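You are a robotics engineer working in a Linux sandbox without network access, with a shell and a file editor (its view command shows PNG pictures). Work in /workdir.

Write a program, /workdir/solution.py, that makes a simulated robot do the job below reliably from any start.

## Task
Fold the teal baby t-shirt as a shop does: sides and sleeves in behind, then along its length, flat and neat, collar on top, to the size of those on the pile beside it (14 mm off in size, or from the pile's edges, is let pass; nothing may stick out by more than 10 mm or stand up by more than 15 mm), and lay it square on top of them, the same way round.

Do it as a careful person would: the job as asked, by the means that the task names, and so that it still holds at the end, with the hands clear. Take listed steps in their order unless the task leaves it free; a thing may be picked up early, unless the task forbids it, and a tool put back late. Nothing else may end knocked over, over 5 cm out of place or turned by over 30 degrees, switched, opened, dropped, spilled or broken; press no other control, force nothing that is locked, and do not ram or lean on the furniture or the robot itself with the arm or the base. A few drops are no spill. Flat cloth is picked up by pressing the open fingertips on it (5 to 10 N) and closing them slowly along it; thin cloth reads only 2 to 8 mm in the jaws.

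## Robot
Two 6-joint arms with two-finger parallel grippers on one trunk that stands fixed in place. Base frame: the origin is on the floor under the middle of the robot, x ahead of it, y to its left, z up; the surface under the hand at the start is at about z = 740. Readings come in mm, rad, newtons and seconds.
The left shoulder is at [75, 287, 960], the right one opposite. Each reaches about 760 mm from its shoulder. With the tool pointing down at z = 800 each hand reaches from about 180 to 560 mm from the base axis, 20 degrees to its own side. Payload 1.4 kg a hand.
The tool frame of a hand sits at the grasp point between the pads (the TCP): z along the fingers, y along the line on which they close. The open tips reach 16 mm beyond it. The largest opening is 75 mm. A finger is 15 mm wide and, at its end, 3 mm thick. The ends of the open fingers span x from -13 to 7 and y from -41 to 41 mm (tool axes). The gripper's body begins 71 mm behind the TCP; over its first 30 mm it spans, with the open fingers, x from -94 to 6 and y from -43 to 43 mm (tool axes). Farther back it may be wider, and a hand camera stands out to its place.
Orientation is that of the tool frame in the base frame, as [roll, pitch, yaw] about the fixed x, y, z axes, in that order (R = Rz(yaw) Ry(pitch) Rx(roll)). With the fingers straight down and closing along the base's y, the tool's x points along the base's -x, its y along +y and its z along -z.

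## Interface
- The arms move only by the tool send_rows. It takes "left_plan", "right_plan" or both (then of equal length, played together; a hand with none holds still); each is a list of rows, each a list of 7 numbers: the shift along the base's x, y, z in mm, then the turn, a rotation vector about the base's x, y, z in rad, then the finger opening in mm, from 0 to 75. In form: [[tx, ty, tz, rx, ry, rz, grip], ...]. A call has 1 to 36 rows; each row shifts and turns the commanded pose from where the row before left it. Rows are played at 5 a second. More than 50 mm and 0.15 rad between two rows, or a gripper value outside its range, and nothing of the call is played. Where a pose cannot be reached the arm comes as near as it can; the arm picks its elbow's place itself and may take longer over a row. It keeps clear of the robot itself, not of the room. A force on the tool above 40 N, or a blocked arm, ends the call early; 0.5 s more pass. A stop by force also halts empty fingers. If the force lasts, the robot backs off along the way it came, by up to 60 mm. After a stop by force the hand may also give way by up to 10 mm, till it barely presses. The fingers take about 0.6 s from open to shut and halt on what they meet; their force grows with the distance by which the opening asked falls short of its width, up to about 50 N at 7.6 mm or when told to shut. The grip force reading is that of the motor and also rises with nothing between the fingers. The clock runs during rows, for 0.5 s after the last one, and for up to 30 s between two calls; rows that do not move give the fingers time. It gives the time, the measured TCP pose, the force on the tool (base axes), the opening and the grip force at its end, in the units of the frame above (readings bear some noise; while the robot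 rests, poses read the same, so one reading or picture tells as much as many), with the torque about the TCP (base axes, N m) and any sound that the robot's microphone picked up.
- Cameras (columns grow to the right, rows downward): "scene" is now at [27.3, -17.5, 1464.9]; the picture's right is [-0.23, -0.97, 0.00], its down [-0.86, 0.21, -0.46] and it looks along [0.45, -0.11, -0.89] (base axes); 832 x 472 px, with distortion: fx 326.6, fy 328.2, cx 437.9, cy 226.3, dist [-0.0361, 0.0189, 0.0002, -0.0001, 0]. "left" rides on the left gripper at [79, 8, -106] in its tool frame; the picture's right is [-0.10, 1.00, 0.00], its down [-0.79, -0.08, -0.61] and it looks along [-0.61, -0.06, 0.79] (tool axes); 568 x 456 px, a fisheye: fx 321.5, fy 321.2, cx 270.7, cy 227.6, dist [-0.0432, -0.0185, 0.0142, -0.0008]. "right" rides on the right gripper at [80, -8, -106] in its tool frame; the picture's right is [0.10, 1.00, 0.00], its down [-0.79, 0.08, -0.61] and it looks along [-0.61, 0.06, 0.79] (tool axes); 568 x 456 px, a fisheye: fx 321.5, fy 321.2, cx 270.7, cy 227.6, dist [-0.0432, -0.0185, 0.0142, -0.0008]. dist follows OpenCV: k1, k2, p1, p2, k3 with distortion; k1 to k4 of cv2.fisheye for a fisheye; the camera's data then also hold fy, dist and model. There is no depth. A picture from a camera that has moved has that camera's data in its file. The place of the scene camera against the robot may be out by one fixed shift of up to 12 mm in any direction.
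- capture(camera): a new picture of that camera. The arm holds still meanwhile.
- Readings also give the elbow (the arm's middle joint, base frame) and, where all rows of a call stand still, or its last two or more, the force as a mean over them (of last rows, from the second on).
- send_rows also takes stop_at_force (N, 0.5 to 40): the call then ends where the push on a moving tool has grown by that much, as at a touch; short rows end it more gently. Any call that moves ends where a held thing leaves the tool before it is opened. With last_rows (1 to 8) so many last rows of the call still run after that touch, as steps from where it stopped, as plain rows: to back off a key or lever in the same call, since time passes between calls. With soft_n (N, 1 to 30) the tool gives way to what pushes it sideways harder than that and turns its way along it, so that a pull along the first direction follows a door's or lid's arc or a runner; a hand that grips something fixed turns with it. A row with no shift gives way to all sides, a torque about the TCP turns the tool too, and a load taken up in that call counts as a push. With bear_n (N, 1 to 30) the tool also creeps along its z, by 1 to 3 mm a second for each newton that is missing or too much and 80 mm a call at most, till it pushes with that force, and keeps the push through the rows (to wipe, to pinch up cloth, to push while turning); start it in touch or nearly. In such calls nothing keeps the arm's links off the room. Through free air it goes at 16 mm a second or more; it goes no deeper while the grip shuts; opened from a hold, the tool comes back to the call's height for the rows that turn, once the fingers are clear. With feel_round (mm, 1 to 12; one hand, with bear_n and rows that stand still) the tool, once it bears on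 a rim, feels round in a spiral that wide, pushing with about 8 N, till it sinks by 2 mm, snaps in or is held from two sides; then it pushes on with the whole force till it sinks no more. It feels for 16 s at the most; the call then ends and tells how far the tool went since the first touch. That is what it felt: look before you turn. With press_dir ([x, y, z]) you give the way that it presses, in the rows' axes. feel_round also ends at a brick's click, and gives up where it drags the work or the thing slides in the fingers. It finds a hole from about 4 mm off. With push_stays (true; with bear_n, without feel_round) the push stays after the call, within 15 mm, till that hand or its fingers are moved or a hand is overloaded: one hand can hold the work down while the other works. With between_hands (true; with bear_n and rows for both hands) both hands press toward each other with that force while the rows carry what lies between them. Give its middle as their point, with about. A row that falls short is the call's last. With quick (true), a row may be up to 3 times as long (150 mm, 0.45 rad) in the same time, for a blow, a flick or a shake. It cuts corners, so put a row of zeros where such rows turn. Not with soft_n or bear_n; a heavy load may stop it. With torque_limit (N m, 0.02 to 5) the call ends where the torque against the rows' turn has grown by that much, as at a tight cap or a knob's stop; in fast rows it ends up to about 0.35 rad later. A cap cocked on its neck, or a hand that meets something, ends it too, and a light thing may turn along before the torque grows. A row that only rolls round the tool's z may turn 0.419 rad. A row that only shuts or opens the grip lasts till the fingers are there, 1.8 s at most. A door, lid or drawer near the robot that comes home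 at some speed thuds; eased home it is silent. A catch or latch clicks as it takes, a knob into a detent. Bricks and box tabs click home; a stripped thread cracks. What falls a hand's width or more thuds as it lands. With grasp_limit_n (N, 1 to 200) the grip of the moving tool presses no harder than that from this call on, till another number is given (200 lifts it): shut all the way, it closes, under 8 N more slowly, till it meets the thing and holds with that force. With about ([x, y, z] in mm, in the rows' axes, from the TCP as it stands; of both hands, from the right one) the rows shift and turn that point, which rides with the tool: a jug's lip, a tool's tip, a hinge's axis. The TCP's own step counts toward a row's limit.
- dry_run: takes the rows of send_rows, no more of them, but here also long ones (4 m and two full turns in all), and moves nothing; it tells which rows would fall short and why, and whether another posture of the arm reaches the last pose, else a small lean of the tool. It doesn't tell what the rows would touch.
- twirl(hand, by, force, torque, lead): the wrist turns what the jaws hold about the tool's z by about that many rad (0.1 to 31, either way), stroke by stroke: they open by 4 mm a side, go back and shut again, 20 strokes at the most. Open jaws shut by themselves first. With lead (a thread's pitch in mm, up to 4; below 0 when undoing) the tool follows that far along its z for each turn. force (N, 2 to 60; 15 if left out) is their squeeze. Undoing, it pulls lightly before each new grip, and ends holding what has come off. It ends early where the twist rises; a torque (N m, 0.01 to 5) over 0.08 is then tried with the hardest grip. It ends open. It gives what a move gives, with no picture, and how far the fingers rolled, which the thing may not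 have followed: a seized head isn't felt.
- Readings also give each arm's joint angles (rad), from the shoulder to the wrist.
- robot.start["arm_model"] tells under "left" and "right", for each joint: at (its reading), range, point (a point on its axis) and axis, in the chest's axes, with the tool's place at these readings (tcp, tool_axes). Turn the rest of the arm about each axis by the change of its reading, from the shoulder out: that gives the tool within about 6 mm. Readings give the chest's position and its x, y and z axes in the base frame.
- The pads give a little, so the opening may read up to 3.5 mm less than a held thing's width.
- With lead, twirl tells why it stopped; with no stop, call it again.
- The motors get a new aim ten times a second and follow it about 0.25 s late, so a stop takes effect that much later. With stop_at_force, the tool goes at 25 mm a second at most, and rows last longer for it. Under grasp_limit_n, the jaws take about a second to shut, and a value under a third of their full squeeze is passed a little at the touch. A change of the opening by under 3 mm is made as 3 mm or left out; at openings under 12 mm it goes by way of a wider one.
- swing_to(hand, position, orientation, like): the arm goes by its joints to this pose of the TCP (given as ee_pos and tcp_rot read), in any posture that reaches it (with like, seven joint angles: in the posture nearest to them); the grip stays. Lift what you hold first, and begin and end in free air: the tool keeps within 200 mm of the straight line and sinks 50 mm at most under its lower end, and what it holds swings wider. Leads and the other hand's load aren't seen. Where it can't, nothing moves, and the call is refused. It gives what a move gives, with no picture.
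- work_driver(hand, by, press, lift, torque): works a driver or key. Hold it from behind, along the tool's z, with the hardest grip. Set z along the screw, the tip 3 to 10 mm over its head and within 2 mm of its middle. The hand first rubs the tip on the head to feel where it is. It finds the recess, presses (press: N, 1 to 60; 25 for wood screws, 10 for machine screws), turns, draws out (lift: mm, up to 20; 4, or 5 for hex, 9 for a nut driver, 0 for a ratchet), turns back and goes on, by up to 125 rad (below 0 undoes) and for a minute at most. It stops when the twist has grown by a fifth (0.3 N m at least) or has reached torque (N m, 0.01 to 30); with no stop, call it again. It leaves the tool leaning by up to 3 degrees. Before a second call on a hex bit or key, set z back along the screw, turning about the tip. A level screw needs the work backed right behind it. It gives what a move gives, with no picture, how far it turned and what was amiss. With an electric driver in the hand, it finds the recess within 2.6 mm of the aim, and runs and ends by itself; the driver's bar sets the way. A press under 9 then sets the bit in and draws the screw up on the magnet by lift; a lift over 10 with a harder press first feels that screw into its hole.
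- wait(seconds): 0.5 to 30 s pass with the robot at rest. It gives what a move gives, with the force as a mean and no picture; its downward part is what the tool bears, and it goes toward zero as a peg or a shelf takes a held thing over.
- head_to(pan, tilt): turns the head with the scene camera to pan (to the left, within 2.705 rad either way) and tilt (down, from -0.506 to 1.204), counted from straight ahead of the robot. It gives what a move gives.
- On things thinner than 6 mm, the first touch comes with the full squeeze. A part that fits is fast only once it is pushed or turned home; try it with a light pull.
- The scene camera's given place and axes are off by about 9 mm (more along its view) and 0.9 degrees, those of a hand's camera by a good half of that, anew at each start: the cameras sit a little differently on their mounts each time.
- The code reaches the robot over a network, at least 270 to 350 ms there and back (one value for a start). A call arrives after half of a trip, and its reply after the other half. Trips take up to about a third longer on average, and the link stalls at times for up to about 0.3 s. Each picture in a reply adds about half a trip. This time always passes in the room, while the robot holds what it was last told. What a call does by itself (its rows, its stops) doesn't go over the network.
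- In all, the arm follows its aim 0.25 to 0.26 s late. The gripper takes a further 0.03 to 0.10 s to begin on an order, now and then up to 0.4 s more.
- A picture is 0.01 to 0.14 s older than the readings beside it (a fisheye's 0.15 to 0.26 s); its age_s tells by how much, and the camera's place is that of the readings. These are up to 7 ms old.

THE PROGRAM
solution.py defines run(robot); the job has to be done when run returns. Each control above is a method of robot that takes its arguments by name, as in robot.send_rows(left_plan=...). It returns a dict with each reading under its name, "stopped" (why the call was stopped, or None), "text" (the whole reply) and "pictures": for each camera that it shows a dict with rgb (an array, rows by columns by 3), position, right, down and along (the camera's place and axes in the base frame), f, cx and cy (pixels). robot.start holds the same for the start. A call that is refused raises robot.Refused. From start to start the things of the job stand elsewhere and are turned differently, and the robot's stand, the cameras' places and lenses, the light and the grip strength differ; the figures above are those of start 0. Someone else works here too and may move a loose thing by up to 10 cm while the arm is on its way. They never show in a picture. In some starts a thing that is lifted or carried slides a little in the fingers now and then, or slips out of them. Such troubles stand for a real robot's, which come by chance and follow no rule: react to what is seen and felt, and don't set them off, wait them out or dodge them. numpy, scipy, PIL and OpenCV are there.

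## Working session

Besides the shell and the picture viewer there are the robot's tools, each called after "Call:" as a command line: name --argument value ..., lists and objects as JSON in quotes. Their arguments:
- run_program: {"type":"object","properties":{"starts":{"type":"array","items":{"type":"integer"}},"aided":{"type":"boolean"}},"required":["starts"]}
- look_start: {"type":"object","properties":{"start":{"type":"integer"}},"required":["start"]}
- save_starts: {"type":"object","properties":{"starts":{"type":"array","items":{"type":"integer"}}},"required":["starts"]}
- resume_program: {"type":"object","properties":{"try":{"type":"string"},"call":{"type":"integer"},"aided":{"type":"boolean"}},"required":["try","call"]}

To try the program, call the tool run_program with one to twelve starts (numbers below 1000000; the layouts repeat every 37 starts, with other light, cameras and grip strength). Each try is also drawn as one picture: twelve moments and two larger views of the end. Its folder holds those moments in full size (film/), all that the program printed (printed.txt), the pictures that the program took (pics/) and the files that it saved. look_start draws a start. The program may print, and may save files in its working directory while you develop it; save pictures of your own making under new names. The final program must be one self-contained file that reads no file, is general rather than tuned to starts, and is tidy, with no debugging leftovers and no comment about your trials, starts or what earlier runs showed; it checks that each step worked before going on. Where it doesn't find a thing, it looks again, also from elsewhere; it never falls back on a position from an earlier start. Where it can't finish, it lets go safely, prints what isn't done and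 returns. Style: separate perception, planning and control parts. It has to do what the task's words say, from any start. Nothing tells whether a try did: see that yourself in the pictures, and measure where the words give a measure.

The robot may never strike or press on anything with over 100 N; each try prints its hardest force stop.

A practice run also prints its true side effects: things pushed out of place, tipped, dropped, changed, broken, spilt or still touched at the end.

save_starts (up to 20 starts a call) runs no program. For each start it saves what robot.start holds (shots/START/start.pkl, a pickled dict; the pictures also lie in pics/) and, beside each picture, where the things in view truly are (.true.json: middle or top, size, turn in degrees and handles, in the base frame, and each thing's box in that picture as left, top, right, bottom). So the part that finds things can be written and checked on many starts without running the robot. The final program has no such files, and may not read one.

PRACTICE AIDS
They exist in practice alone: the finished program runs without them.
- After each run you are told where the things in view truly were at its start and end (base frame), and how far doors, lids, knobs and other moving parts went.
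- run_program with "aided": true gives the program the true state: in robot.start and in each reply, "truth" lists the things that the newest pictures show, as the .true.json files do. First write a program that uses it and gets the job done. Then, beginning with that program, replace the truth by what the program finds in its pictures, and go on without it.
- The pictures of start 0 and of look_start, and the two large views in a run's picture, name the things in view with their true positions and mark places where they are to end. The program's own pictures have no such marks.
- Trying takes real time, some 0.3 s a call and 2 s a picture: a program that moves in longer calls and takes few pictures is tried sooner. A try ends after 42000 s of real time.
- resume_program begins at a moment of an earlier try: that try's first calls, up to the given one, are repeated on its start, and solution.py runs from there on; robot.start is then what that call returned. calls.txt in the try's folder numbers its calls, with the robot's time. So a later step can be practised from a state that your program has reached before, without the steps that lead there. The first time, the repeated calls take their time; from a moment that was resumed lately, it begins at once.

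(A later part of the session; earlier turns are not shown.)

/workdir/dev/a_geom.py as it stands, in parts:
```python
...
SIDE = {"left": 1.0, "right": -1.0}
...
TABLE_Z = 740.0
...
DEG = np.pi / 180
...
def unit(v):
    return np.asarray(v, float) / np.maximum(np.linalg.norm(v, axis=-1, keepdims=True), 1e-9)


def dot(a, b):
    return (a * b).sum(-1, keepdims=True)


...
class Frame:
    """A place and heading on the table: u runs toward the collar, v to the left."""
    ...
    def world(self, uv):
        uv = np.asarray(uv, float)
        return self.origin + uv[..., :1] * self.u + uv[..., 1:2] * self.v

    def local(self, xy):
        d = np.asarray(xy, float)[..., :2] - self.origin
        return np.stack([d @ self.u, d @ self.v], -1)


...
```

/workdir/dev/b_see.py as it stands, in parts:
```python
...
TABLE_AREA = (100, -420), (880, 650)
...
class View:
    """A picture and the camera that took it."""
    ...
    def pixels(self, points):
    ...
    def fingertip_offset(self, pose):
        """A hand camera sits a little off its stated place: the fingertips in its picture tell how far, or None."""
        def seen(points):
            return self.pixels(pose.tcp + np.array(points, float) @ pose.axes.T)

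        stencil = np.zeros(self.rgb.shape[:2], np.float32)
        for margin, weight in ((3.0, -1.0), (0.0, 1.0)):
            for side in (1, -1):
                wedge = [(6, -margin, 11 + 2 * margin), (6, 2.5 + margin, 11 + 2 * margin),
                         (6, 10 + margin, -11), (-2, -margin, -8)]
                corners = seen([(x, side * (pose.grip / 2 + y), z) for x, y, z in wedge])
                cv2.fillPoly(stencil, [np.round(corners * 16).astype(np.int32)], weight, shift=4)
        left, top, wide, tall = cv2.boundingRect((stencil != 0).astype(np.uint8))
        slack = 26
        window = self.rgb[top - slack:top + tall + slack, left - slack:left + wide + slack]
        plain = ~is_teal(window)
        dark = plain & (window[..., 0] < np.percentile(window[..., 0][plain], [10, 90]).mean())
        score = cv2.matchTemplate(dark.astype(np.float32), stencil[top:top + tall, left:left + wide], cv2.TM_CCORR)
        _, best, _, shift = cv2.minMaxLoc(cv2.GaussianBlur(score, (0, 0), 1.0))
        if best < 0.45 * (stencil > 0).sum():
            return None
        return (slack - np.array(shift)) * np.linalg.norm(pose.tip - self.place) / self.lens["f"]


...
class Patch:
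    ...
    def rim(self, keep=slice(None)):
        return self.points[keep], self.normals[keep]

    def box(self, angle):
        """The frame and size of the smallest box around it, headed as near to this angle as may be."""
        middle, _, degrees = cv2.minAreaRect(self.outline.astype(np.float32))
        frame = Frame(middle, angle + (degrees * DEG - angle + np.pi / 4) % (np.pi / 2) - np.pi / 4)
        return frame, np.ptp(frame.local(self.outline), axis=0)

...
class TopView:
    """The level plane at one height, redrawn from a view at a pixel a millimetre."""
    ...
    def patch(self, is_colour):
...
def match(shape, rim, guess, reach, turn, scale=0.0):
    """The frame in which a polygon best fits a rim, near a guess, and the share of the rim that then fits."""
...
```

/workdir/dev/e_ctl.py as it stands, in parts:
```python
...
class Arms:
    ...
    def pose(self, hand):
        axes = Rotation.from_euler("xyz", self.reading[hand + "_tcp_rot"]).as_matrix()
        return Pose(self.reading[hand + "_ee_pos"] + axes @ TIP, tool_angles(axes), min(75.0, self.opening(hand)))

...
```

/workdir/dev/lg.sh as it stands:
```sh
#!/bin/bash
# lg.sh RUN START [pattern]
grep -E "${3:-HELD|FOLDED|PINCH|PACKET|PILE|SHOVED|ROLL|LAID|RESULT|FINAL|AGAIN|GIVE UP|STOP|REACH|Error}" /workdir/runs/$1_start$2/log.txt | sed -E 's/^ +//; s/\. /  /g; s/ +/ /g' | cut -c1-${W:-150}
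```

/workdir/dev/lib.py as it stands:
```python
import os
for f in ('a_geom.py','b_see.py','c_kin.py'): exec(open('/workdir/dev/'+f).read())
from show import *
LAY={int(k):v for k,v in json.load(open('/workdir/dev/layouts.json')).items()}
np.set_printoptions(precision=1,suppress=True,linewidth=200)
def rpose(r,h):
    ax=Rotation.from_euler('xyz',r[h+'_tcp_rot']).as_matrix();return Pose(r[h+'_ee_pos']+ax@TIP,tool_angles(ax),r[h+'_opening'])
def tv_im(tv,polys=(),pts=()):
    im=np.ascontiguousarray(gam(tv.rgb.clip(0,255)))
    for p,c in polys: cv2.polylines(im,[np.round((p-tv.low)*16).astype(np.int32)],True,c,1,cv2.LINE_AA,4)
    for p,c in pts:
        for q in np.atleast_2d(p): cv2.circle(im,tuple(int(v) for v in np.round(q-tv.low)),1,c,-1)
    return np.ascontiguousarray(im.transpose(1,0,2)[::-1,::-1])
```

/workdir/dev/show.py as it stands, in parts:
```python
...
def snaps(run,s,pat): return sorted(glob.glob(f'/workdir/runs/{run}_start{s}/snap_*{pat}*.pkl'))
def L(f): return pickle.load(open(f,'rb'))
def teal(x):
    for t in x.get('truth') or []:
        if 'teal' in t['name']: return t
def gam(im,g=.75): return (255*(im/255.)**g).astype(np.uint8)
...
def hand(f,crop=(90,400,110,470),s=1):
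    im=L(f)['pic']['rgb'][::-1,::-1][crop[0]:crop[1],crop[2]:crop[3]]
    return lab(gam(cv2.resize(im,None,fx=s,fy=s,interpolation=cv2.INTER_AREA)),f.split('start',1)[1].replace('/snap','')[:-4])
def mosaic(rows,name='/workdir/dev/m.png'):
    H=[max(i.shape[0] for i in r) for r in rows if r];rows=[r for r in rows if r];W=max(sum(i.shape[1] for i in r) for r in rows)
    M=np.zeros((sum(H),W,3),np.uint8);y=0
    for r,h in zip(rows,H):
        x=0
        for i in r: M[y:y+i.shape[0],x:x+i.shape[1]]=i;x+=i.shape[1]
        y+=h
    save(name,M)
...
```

```bash
cd /workdir/dev; ls /workdir/runs/023_start0/*.pkl | xargs -n1 basename | tr '\n' ' '; python3 -c "
from lib import *
f=snaps('023',0,'packet')[-1];x=L(f)
for t in x['truth']: print(t)
"; ./lg.sh 023 0 'PACKET|LAID|RESULT|FINAL|TRUE (laid|packet|pile|air|scooped)|shift'
```

```text
snap_01_locate_scene.pkl snap_02_locate_scene.pkl snap_03_hover_left.pkl snap_04_hover_right.pkl snap_05_shut_left.pkl snap_06_shut_right.pkl snap_07_lifted_left.pkl snap_08_lifted_right.pkl snap_09_drawn_scene.pkl snap_10_laidover_scene.pkl snap_11_packet_scene.pkl snap_12_pile_scene.pkl snap_13_packet_scene.pkl snap_14_packet_scene.pkl snap_15_packet_scene.pkl snap_16_packet_scene.pkl snap_17_hover_left.pkl snap_18_hover_right.pkl snap_19_shut_left.pkl snap_20_shut_right.pkl snap_21_scooped_scene.pkl snap_22_air_scene.pkl snap_23_air_left.pkl snap_24_laid_scene.pkl snap_25_laid_scene.pkl snap_26_packet_scene.pkl snap_27_packet_scene.pkl snap_28_pat_scene.pkl snap_29_pat_scene.pkl snap_30_pat_scene.pkl snap_31_pat_scene.pkl snap_32_packet_scene.pkl snap_33_side_right.pkl {'name': 'teal baby t-shirt', 'centre': [481.0, 295.0, 791.0], 'corners': [[543.0, 204.0, 778.0], [578.0, 363.0, 784.0], [419.0, 383.0, 787.0], [401.0, 221.0, 779.0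]], 'top_z': 812.0, 'own_corners': [[567.0, 325.0, 789.0], [552.0, 250.0, 791.0], [472.0, 260.0, 785.0], [491.0, 347.0, 790.0]], 'lies_open': 0.29, 'neck': [563.0, 290.0, 787.0]}
{'name': 'folded yellow baby t-shirt', 'centre': [490.0, 307.0, 770.0], 'size': [163.0, 178.0, 20.0], 'yaw': -97.0, 'tilt': 0, 'foot_top_z': [760.0, 780.0]}
{'name': 'folded white baby t-shirt', 'centre': [487.0, 304.0, 750.0], 'size': [163.0, 178.0, 20.0], 'yaw': -100.0, 'tilt': 0, 'foot_top_z': [738.0, 762.0]}
{'name': 'larder left door', 'centre': [398.0, -525.0, 998.0], 'handles': [[355.0, -645.0, 1050.0]], 'moves': 'turns', 'axis': [0.0, 0.0, -1.0], 'pivot': [391.0, -374.0, 0.0], 'now': 0.0, 'shut_open': [0.0, 98.0]}
TRUE laidover [[347, -25, 754], 777, [270, -23, 746]] pile [490, 307, -7]
TRUE packet [[348, -25, 754], 776, [270, -23, 746]] pile [490, 307, -7]
PACKET [337 -27.3] -181.7 [176.3 169.4]
TRUE pile [[348, -25, 754], 776, [270, -23, 746]] pile [490, 307, -7]
TRUE packet [[348, -25, 754], 776, [270, -23, 746]] pile [490, 307, -7]
PACKET [335.5 -27 ] -180.1 [176 169.]
TRUE packet [[396, 20, 753], 774, [467, -16, 746]] pile [490, 307, -7]
PACKET [398.9 20.3] -30.4 [174.7 174.5]
TRUE packet [[416, 18, 752], 773, [496, 12, 746]] pile [490, 307, -7]
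PACKET [417.8 18.4] -6.5 [175.6 170.1]
TRUE packet [[416, 18, 752], 773, [496, 12, 746]] pile [490, 307, -7]
PACKET [417.8 18.4] -6.4 [175.5 169.9]
TRUE scooped [[420, 19, 751], 771, [502, 13, 747]] pile [490, 307, -7]
TRUE air [[447, 134, 815], 849, [527, 130, 799]] pile [490, 307, -7]
TRUE laid [[489, 302, 793], 819, [571, 296, 788]] pile [490, 307, -7]
LAID [7.9 2.2] 4.2 [173.1 166.2]
TRUE laid [[482, 299, 793], 820, [564, 293, 787]] pile [490, 307, -7]
LAID [ 1.2 -1.7] 4.2 [171.5 166.2]
TRUE packet [[481, 295, 793], 817, [563, 290, 787]] pile [490, 307, -7]
PACKET [484.9 299.2] -5.0 [172.1 178.4]
TRUE packet [[481, 295, 793], 817, [563, 290, 787]] pile [490, 307, -7]
PACKET [484.8 298.9] -5.0 [172.1 179.1]
RESULT [ 1.1 -9.3] 2.4 [172.1 179.1]
TRUE packet [[481, 295, 791], 812, [563, 290, 787]] pile [490, 307, -7]
PACKET [483.8 298.2] -5.0 [172.3 179.5]
FINAL [ 0.2 -10.1] 2.4 [172.3 179.5] off 16.9
```

```bash
cd /workdir/dev; cat > t3.py <<'E'
from lib import *
rows=[]
for n in ('16_packet','24_laid','25_laid','32_packet'):
    f=snaps('023',0,n)[0];x=L(f);t=teal(x);v=View(x['pic']);v.place+=[-12.6,6.1,2.8]
    c=np.array(t['centre']);px=v.pixels(c).astype(int);r=58;S=4
    im=gam(cv2.resize(x['pic']['rgb'][px[1]-r:px[1]+r,px[0]-r:px[0]+r],None,fx=S,fy=S,interpolation=cv2.INTER_CUBIC)).copy()
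    def P(p): return np.round((v.pixels(np.array(p,float))-px+r+.5)*S-.5).astype(np.int32)
    for q in t['corners']: cv2.circle(im,tuple(int(a) for a in P(q)),2,(255,0,0),-1)
    K=Frame((490,307),-7*DEG)
    cv2.polylines(im,[P([[*K.world(np.array(a)*[89,81.5]),780] for a in ((1,1),(1,-1),(-1,-1),(-1,1))])],True,(255,255,255),1)
    rows.append(im)
mosaic([rows[:2],rows[2:]])
E
python3 t3.py
```

```text
(no output)
```

View /workdir/dev/m.png

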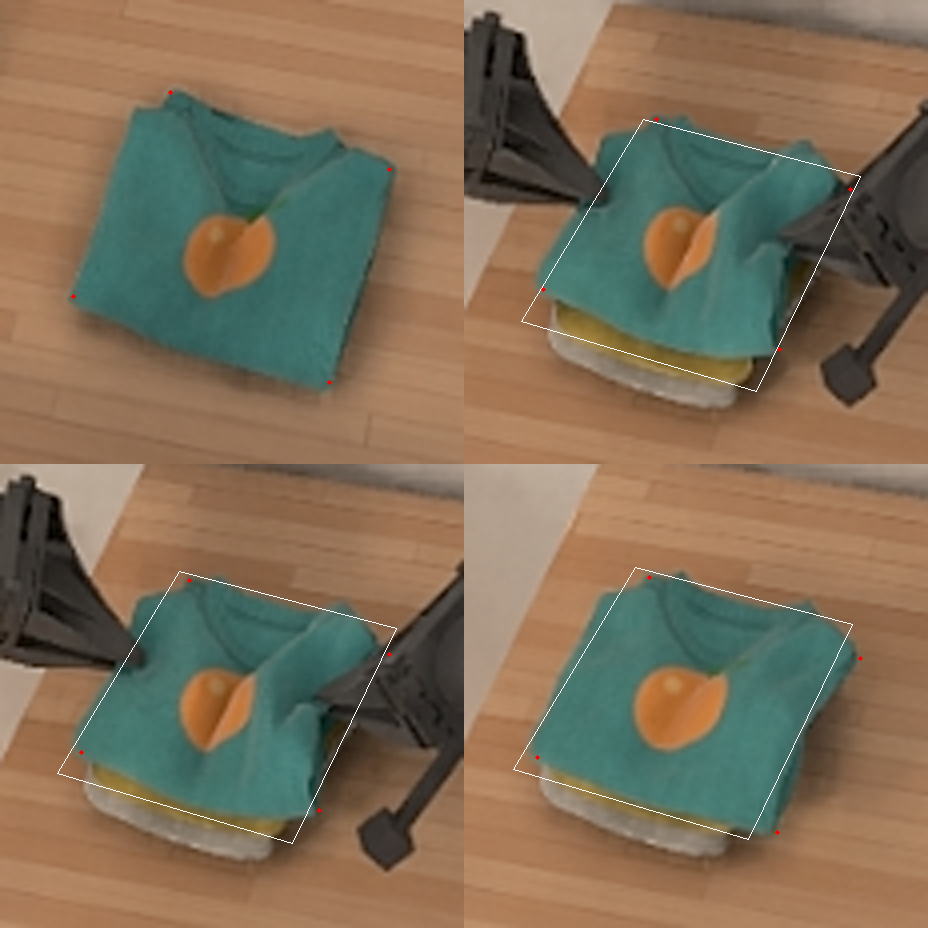

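```bash
cd /workdir/dev; cat > t4.py <<'E'
from lib import *
def foot(view,outline,h,z0,z1):
    n=unit(np.roll(outline,-4,0)-np.roll(outline,4,0))[:,::-1]*[-1,1]
    d=(outline-view.place[:2])/(view.place[2]-TABLE_Z-h)
    return outline+d*np.where(dot(n,d)>0,h-z1,h-z0)
for run,pats in (('023',('11_packet','16_packet','24_laid','25_laid','26_packet','32_packet')),('024',('packet',)),('025',('packet',)),('026',('packet',))):
  for n in pats:
    f=snaps(run,0,n)[-1];x=L(f);t=teal(x);v=View(x['pic']);v.place+=[-12.6,6.1,2.8]
    sup=40*(t['top_z']>800);p=TopView(v,*TABLE_AREA,sup+12).patch(is_teal)
    a=np.arctan2(*(np.array(t['neck'])-t['centre'])[1::-1]);K,_=p.box(a)
    c=K.local(np.array(t['corners']));out=[np.array([c[:,0].min(),max(c[:,0].max(),K.local(t['neck'])[0]+9),c[:,1].min(),c[:,1].max()])]
    for z0,z1 in ((12,12),(4,22),(4,28)):
        q=K.local(foot(v,p.outline,sup+12,sup+z0,sup+z1));out.append(np.array([q[:,0].min(),q[:,0].max(),q[:,1].min(),q[:,1].max()])-out[0])
    print(run,n,*[o.round().astype(int) for o in out])
f=snaps('023',0,'pile')[0];x=L(f);v=View(x['pic']);v.place+=[-12.6,6.1,2.8]
p=TopView(v,*TABLE_AREA,32).patch(is_yellow);K=Frame((490,307),-7*DEG)
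for z0,z1 in ((32,32),(24,36),(26,34)):
    q=K.local(foot(v,p.outline,32,z0,z1));print(q.min(0),q.max(0))
E
python3 t4.py
```

```text
023 11_packet [-87  80 -86  79] [-1  8  1  5] [5 7 2 4] [8 8 2 3]
023 16_packet [-77  93 -84  82] [-10  -5  -1   3] [ -7 -12  -1   1] [ -7 -16  -1   0]
023 24_laid [-74  90 -89  75] [-12  -3   6   8] [ -8 -11   3   6] [ -8 -16   1   6]
023 25_laid [-73  89 -90  74] [-13  -3   7   9] [ -8 -11   5   8] [ -8 -16   3   8]
023 26_packet [-75  88 -89  78] [-11  -2   0  11] [-7 -9 -1  5] [ -7 -14  -3   5]
023 32_packet [-76  89 -89  79] [-10  -2  -1  11] [ -6 -10  -3   5] [ -6 -15  -5   2]
024 packet [-81  94 -79  82] [-8 -5 -5  2] [ -5 -11  -5   0] [ -5 -15  -5  -2]
025 packet [-84  96 -79  81] [-10  -2  -5   3] [-7 -9 -5  1] [ -7 -13  -5   0]
026 packet [-82  99 -79  85] [-11  -6  -6   1] [ -8 -13  -6  -1] [ -8 -17  -6  -2]
[-92.1 -79.7] [80.7 79.5]
[-88.2 -76.7] [77.8 77. ]
[-89.2 -77.5] [79.2 78.2]
```

```bash
cd /workdir/dev; cat > t5.py <<'E'
from lib import *
f=snaps('023',0,'16_packet')[0];x=L(f);v=View(x['pic']);v.place+=[-12.6,6.1,2.8]
p=TopView(v,*TABLE_AREA,12).patch(is_teal);K,size=p.box(0);shape=K.local(p.outline)
ims=[]
for n,h in (('17_hover','left'),('18_hover','right')):
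    x=L(snaps('023',0,n)[0]);pose=rpose(x['reading'],h);view=View(x['pic']);off=view.fingertip_offset(pose);print(h,'off',off,pose.tip,view.place)
    if off is not None: view.place+=off@view.axes[:2]
    tv=TopView(view,pose.tip[:2]-140,pose.tip[:2]+140,5);q=tv.patch(is_teal)
    keep=(np.linalg.norm(q.points-pose.tip[:2],axis=1)<115)&(dot(q.normals,unit(q.points-view.place[:2]))[:,0]<-.3)
    fit=match(shape,q.rim(keep),K,45,.1,.03);spot=K.world([12,SIDE[h]*55])
    print(keep.sum(),fit.frame.world(K.local(spot))-spot,(fit.frame.angle-K.angle)/DEG,fit.share,fit.scale)
    ims+=[hand(snaps('023',0,n)[0],crop=(60,456,60,520),s=.7),tv_im(tv,[(K.world(shape),(255,255,255))],[(q.points[keep],(255,0,0))])]
mosaic([ims])
E
python3 t5.py; grep -E "align|PINCH" /workdir/runs/023_start0/log.txt
```

```text
left off None [429.1  97.  785.4] [335.3 166.4 871.7]
105 [-38.6  -4.1] -6.729998068930587 0.6428571428571429 0.9625000000000004
right off None [420.8 -61.2 785.7] [ 319.5 -120.1  871.4]
74 [-53.9  13.6] 7.161972439135129 0.6959459459459459 0.9625
   align left [ 0.1 -0.2] turn 1.0 share 100 scale 104 z 1.0
   align right [5.9 1. ] turn 2.9 share 100 scale 103 z 1.0
   align left [-1.3  1.5] turn 1.2 share 100 scale 104 z 2.4
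   align right [ 5.  -0.2] turn 2.8 share 100 scale 104 z 1.9
PINCH left 0 4.4 yaw -32 lean 22 open 46.0
PINCH right 0 4.0 yaw 26 lean 18 open 46.0
   align left [ 2.3 -6.2] turn -4.3 share 87 scale 101 z 2.6
   align right [ 25.4 -58.3] turn 7.2 share 16 scale 104 z 2.0
   align left [ 52.8 -13.5] turn 0.8 share 26 scale 96 z 0.6
   align right [ 26.7 -59.1] turn 7.2 share 15 scale 104 z 0.5
PINCH left 0 6.4 yaw 11 lean 0 open 54.0
PINCH right 0 6.6 yaw -18 lean 0 open 53.0
```

View /workdir/dev/m.png

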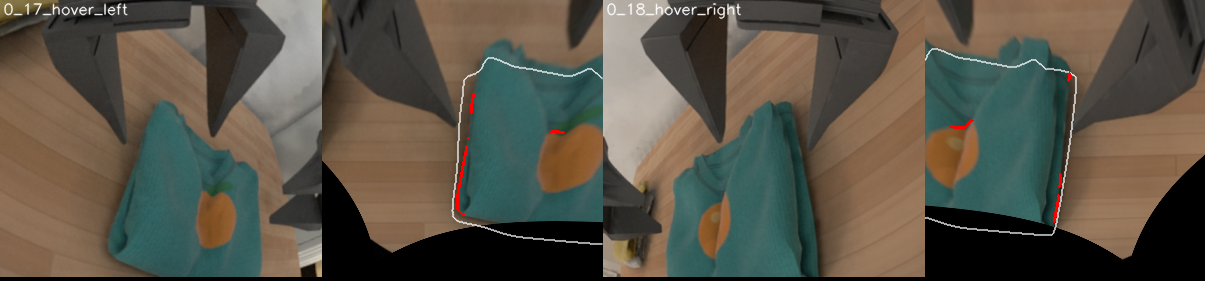

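```bash
cd /workdir/dev; cat > t5.py <<'E'
from lib import *
import inspect
src=open('b_see.py').read().replace("        if best < 0.45","        print('best',round(best/(stencil>0).sum(),2),shift);global IM;IM=np.hstack([gam(window),np.dstack([dark*200]*3).astype(np.uint8)]);IM[shift[1]:shift[1]+tall,shift[0]:shift[0]+wide,0][stencil[top:top+tall,left:left+wide]>0]=255\n        if best < 0.45")
exec(src)
rows=[]
for n,h in (('03_hover','left'),('04_hover','right'),('17_hover','left'),('18_hover','right')):
    x=L(snaps('023',0,n)[0]);pose=rpose(x['reading'],h);print(View(x['pic']).fingertip_offset(pose));rows.append(IM)
mosaic([rows[:2],rows[2:]])
E
python3 t5.py
```

```text
best 0.59 (19, 31)
[ 3.2 -2.3]
best 0.72 (31, 17)
[-2.3  4.1]
best 0.41 (23, 27)
None
best 0.41 (29, 16)
None
```

View /workdir/dev/m.png

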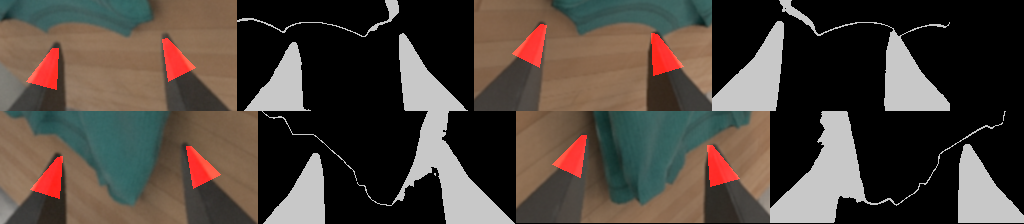

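```bash
cd /workdir/runs; for d in 0*; do f=$d/log.txt; [ -f $f ] && { n=$(grep -o "pile \[[^]]*\]" $f | uniq | wc -l); [ $n -gt 1 ] && echo $d $(grep -o "pile \[[^]]*\]" $f | uniq | head -4 | tr '\n' ' '); }; done | head -20; grep -l "has moved" */log.txt; grep -c "left the tool" */log.txt | grep -v ":0" | tr '\n' ' '; ls -d 0* | wc -l
```

```text
008_start0 pile [490.0, 307.0, 770.0] pile [497.3 301.9] pile [490.0, 307.0, 770.0]
008_start1 pile [379.0, 389.0, 770.0] pile [379.3 380.8] pile [379.0, 389.0, 770.0]
008_start11 pile [304.0, 364.0, 770.0] pile [294.4 340.4] pile [304.0, 364.0, 770.0]
008_start12 pile [349.0, 367.0, 770.0] pile [337.1 363.9] pile [349.0, 367.0, 770.0]
008_start13 pile [383.0, 371.0, 770.0] pile [377.3 387.4] pile [383.0, 371.0, 770.0]
008_start14 pile [468.0, 322.0, 770.0] pile [451.9 314.8] pile [468.0, 322.0, 770.0]
008_start17 pile [362.0, 353.0, 770.0] pile [351.6 328.4] pile [362.0, 353.0, 770.0]
008_start2 pile [388.0, 292.0, 770.0] pile [380. 282.1] pile [388.0, 292.0, 770.0]
008_start24 pile [457.0, 469.0, 770.0] pile [448.6 451.9] pile [457.0, 469.0, 770.0]
008_start3 pile [378.0, 339.0, 770.0] pile [382.4 346.1] pile [378.0, 339.0, 770.0]
008_start30 pile [549.0, 410.0, 770.0] pile [559.8 426.3] pile [549.0, 410.0, 770.0]
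008_start7 pile [384.0, 423.0, 770.0] pile [380.1 446.7] pile [384.0, 423.0, 770.0]
009_start0 pile [490.0, 307.0, 770.0] pile [497.4 302.2]
009_start1 pile [379.0, 389.0, 770.0] pile [379.7 381.1] pile [379.0, 389.0, 770.0]
009_start11 pile [304.0, 364.0, 770.0] pile [294.6 340.7] pile [304.0, 364.0, 770.0]
009_start12 pile [349.0, 367.0, 770.0] pile [336.8 363.9] pile [349.0, 367.0, 770.0]
009_start14 pile [468.0, 322.0, 770.0] pile [451.4 314.6] pile [468.0, 322.0, 770.0]
009_start2 pile [388.0, 292.0, 770.0] pile [380. 282.4] pile [388.0, 292.0, 770.0]
009_start23 pile [439.0, 404.0, 770.0] pile [447.4 427.2] pile [439.0, 404.0, 770.0]
009_start24 pile [457.0, 469.0, 770.0] pile [448.6 452. ] pile [457.0, 469.0, 770.0]
008_start7/log.txt:2 009_start0/log.txt:2 011_start30/log.txt:2 107
```

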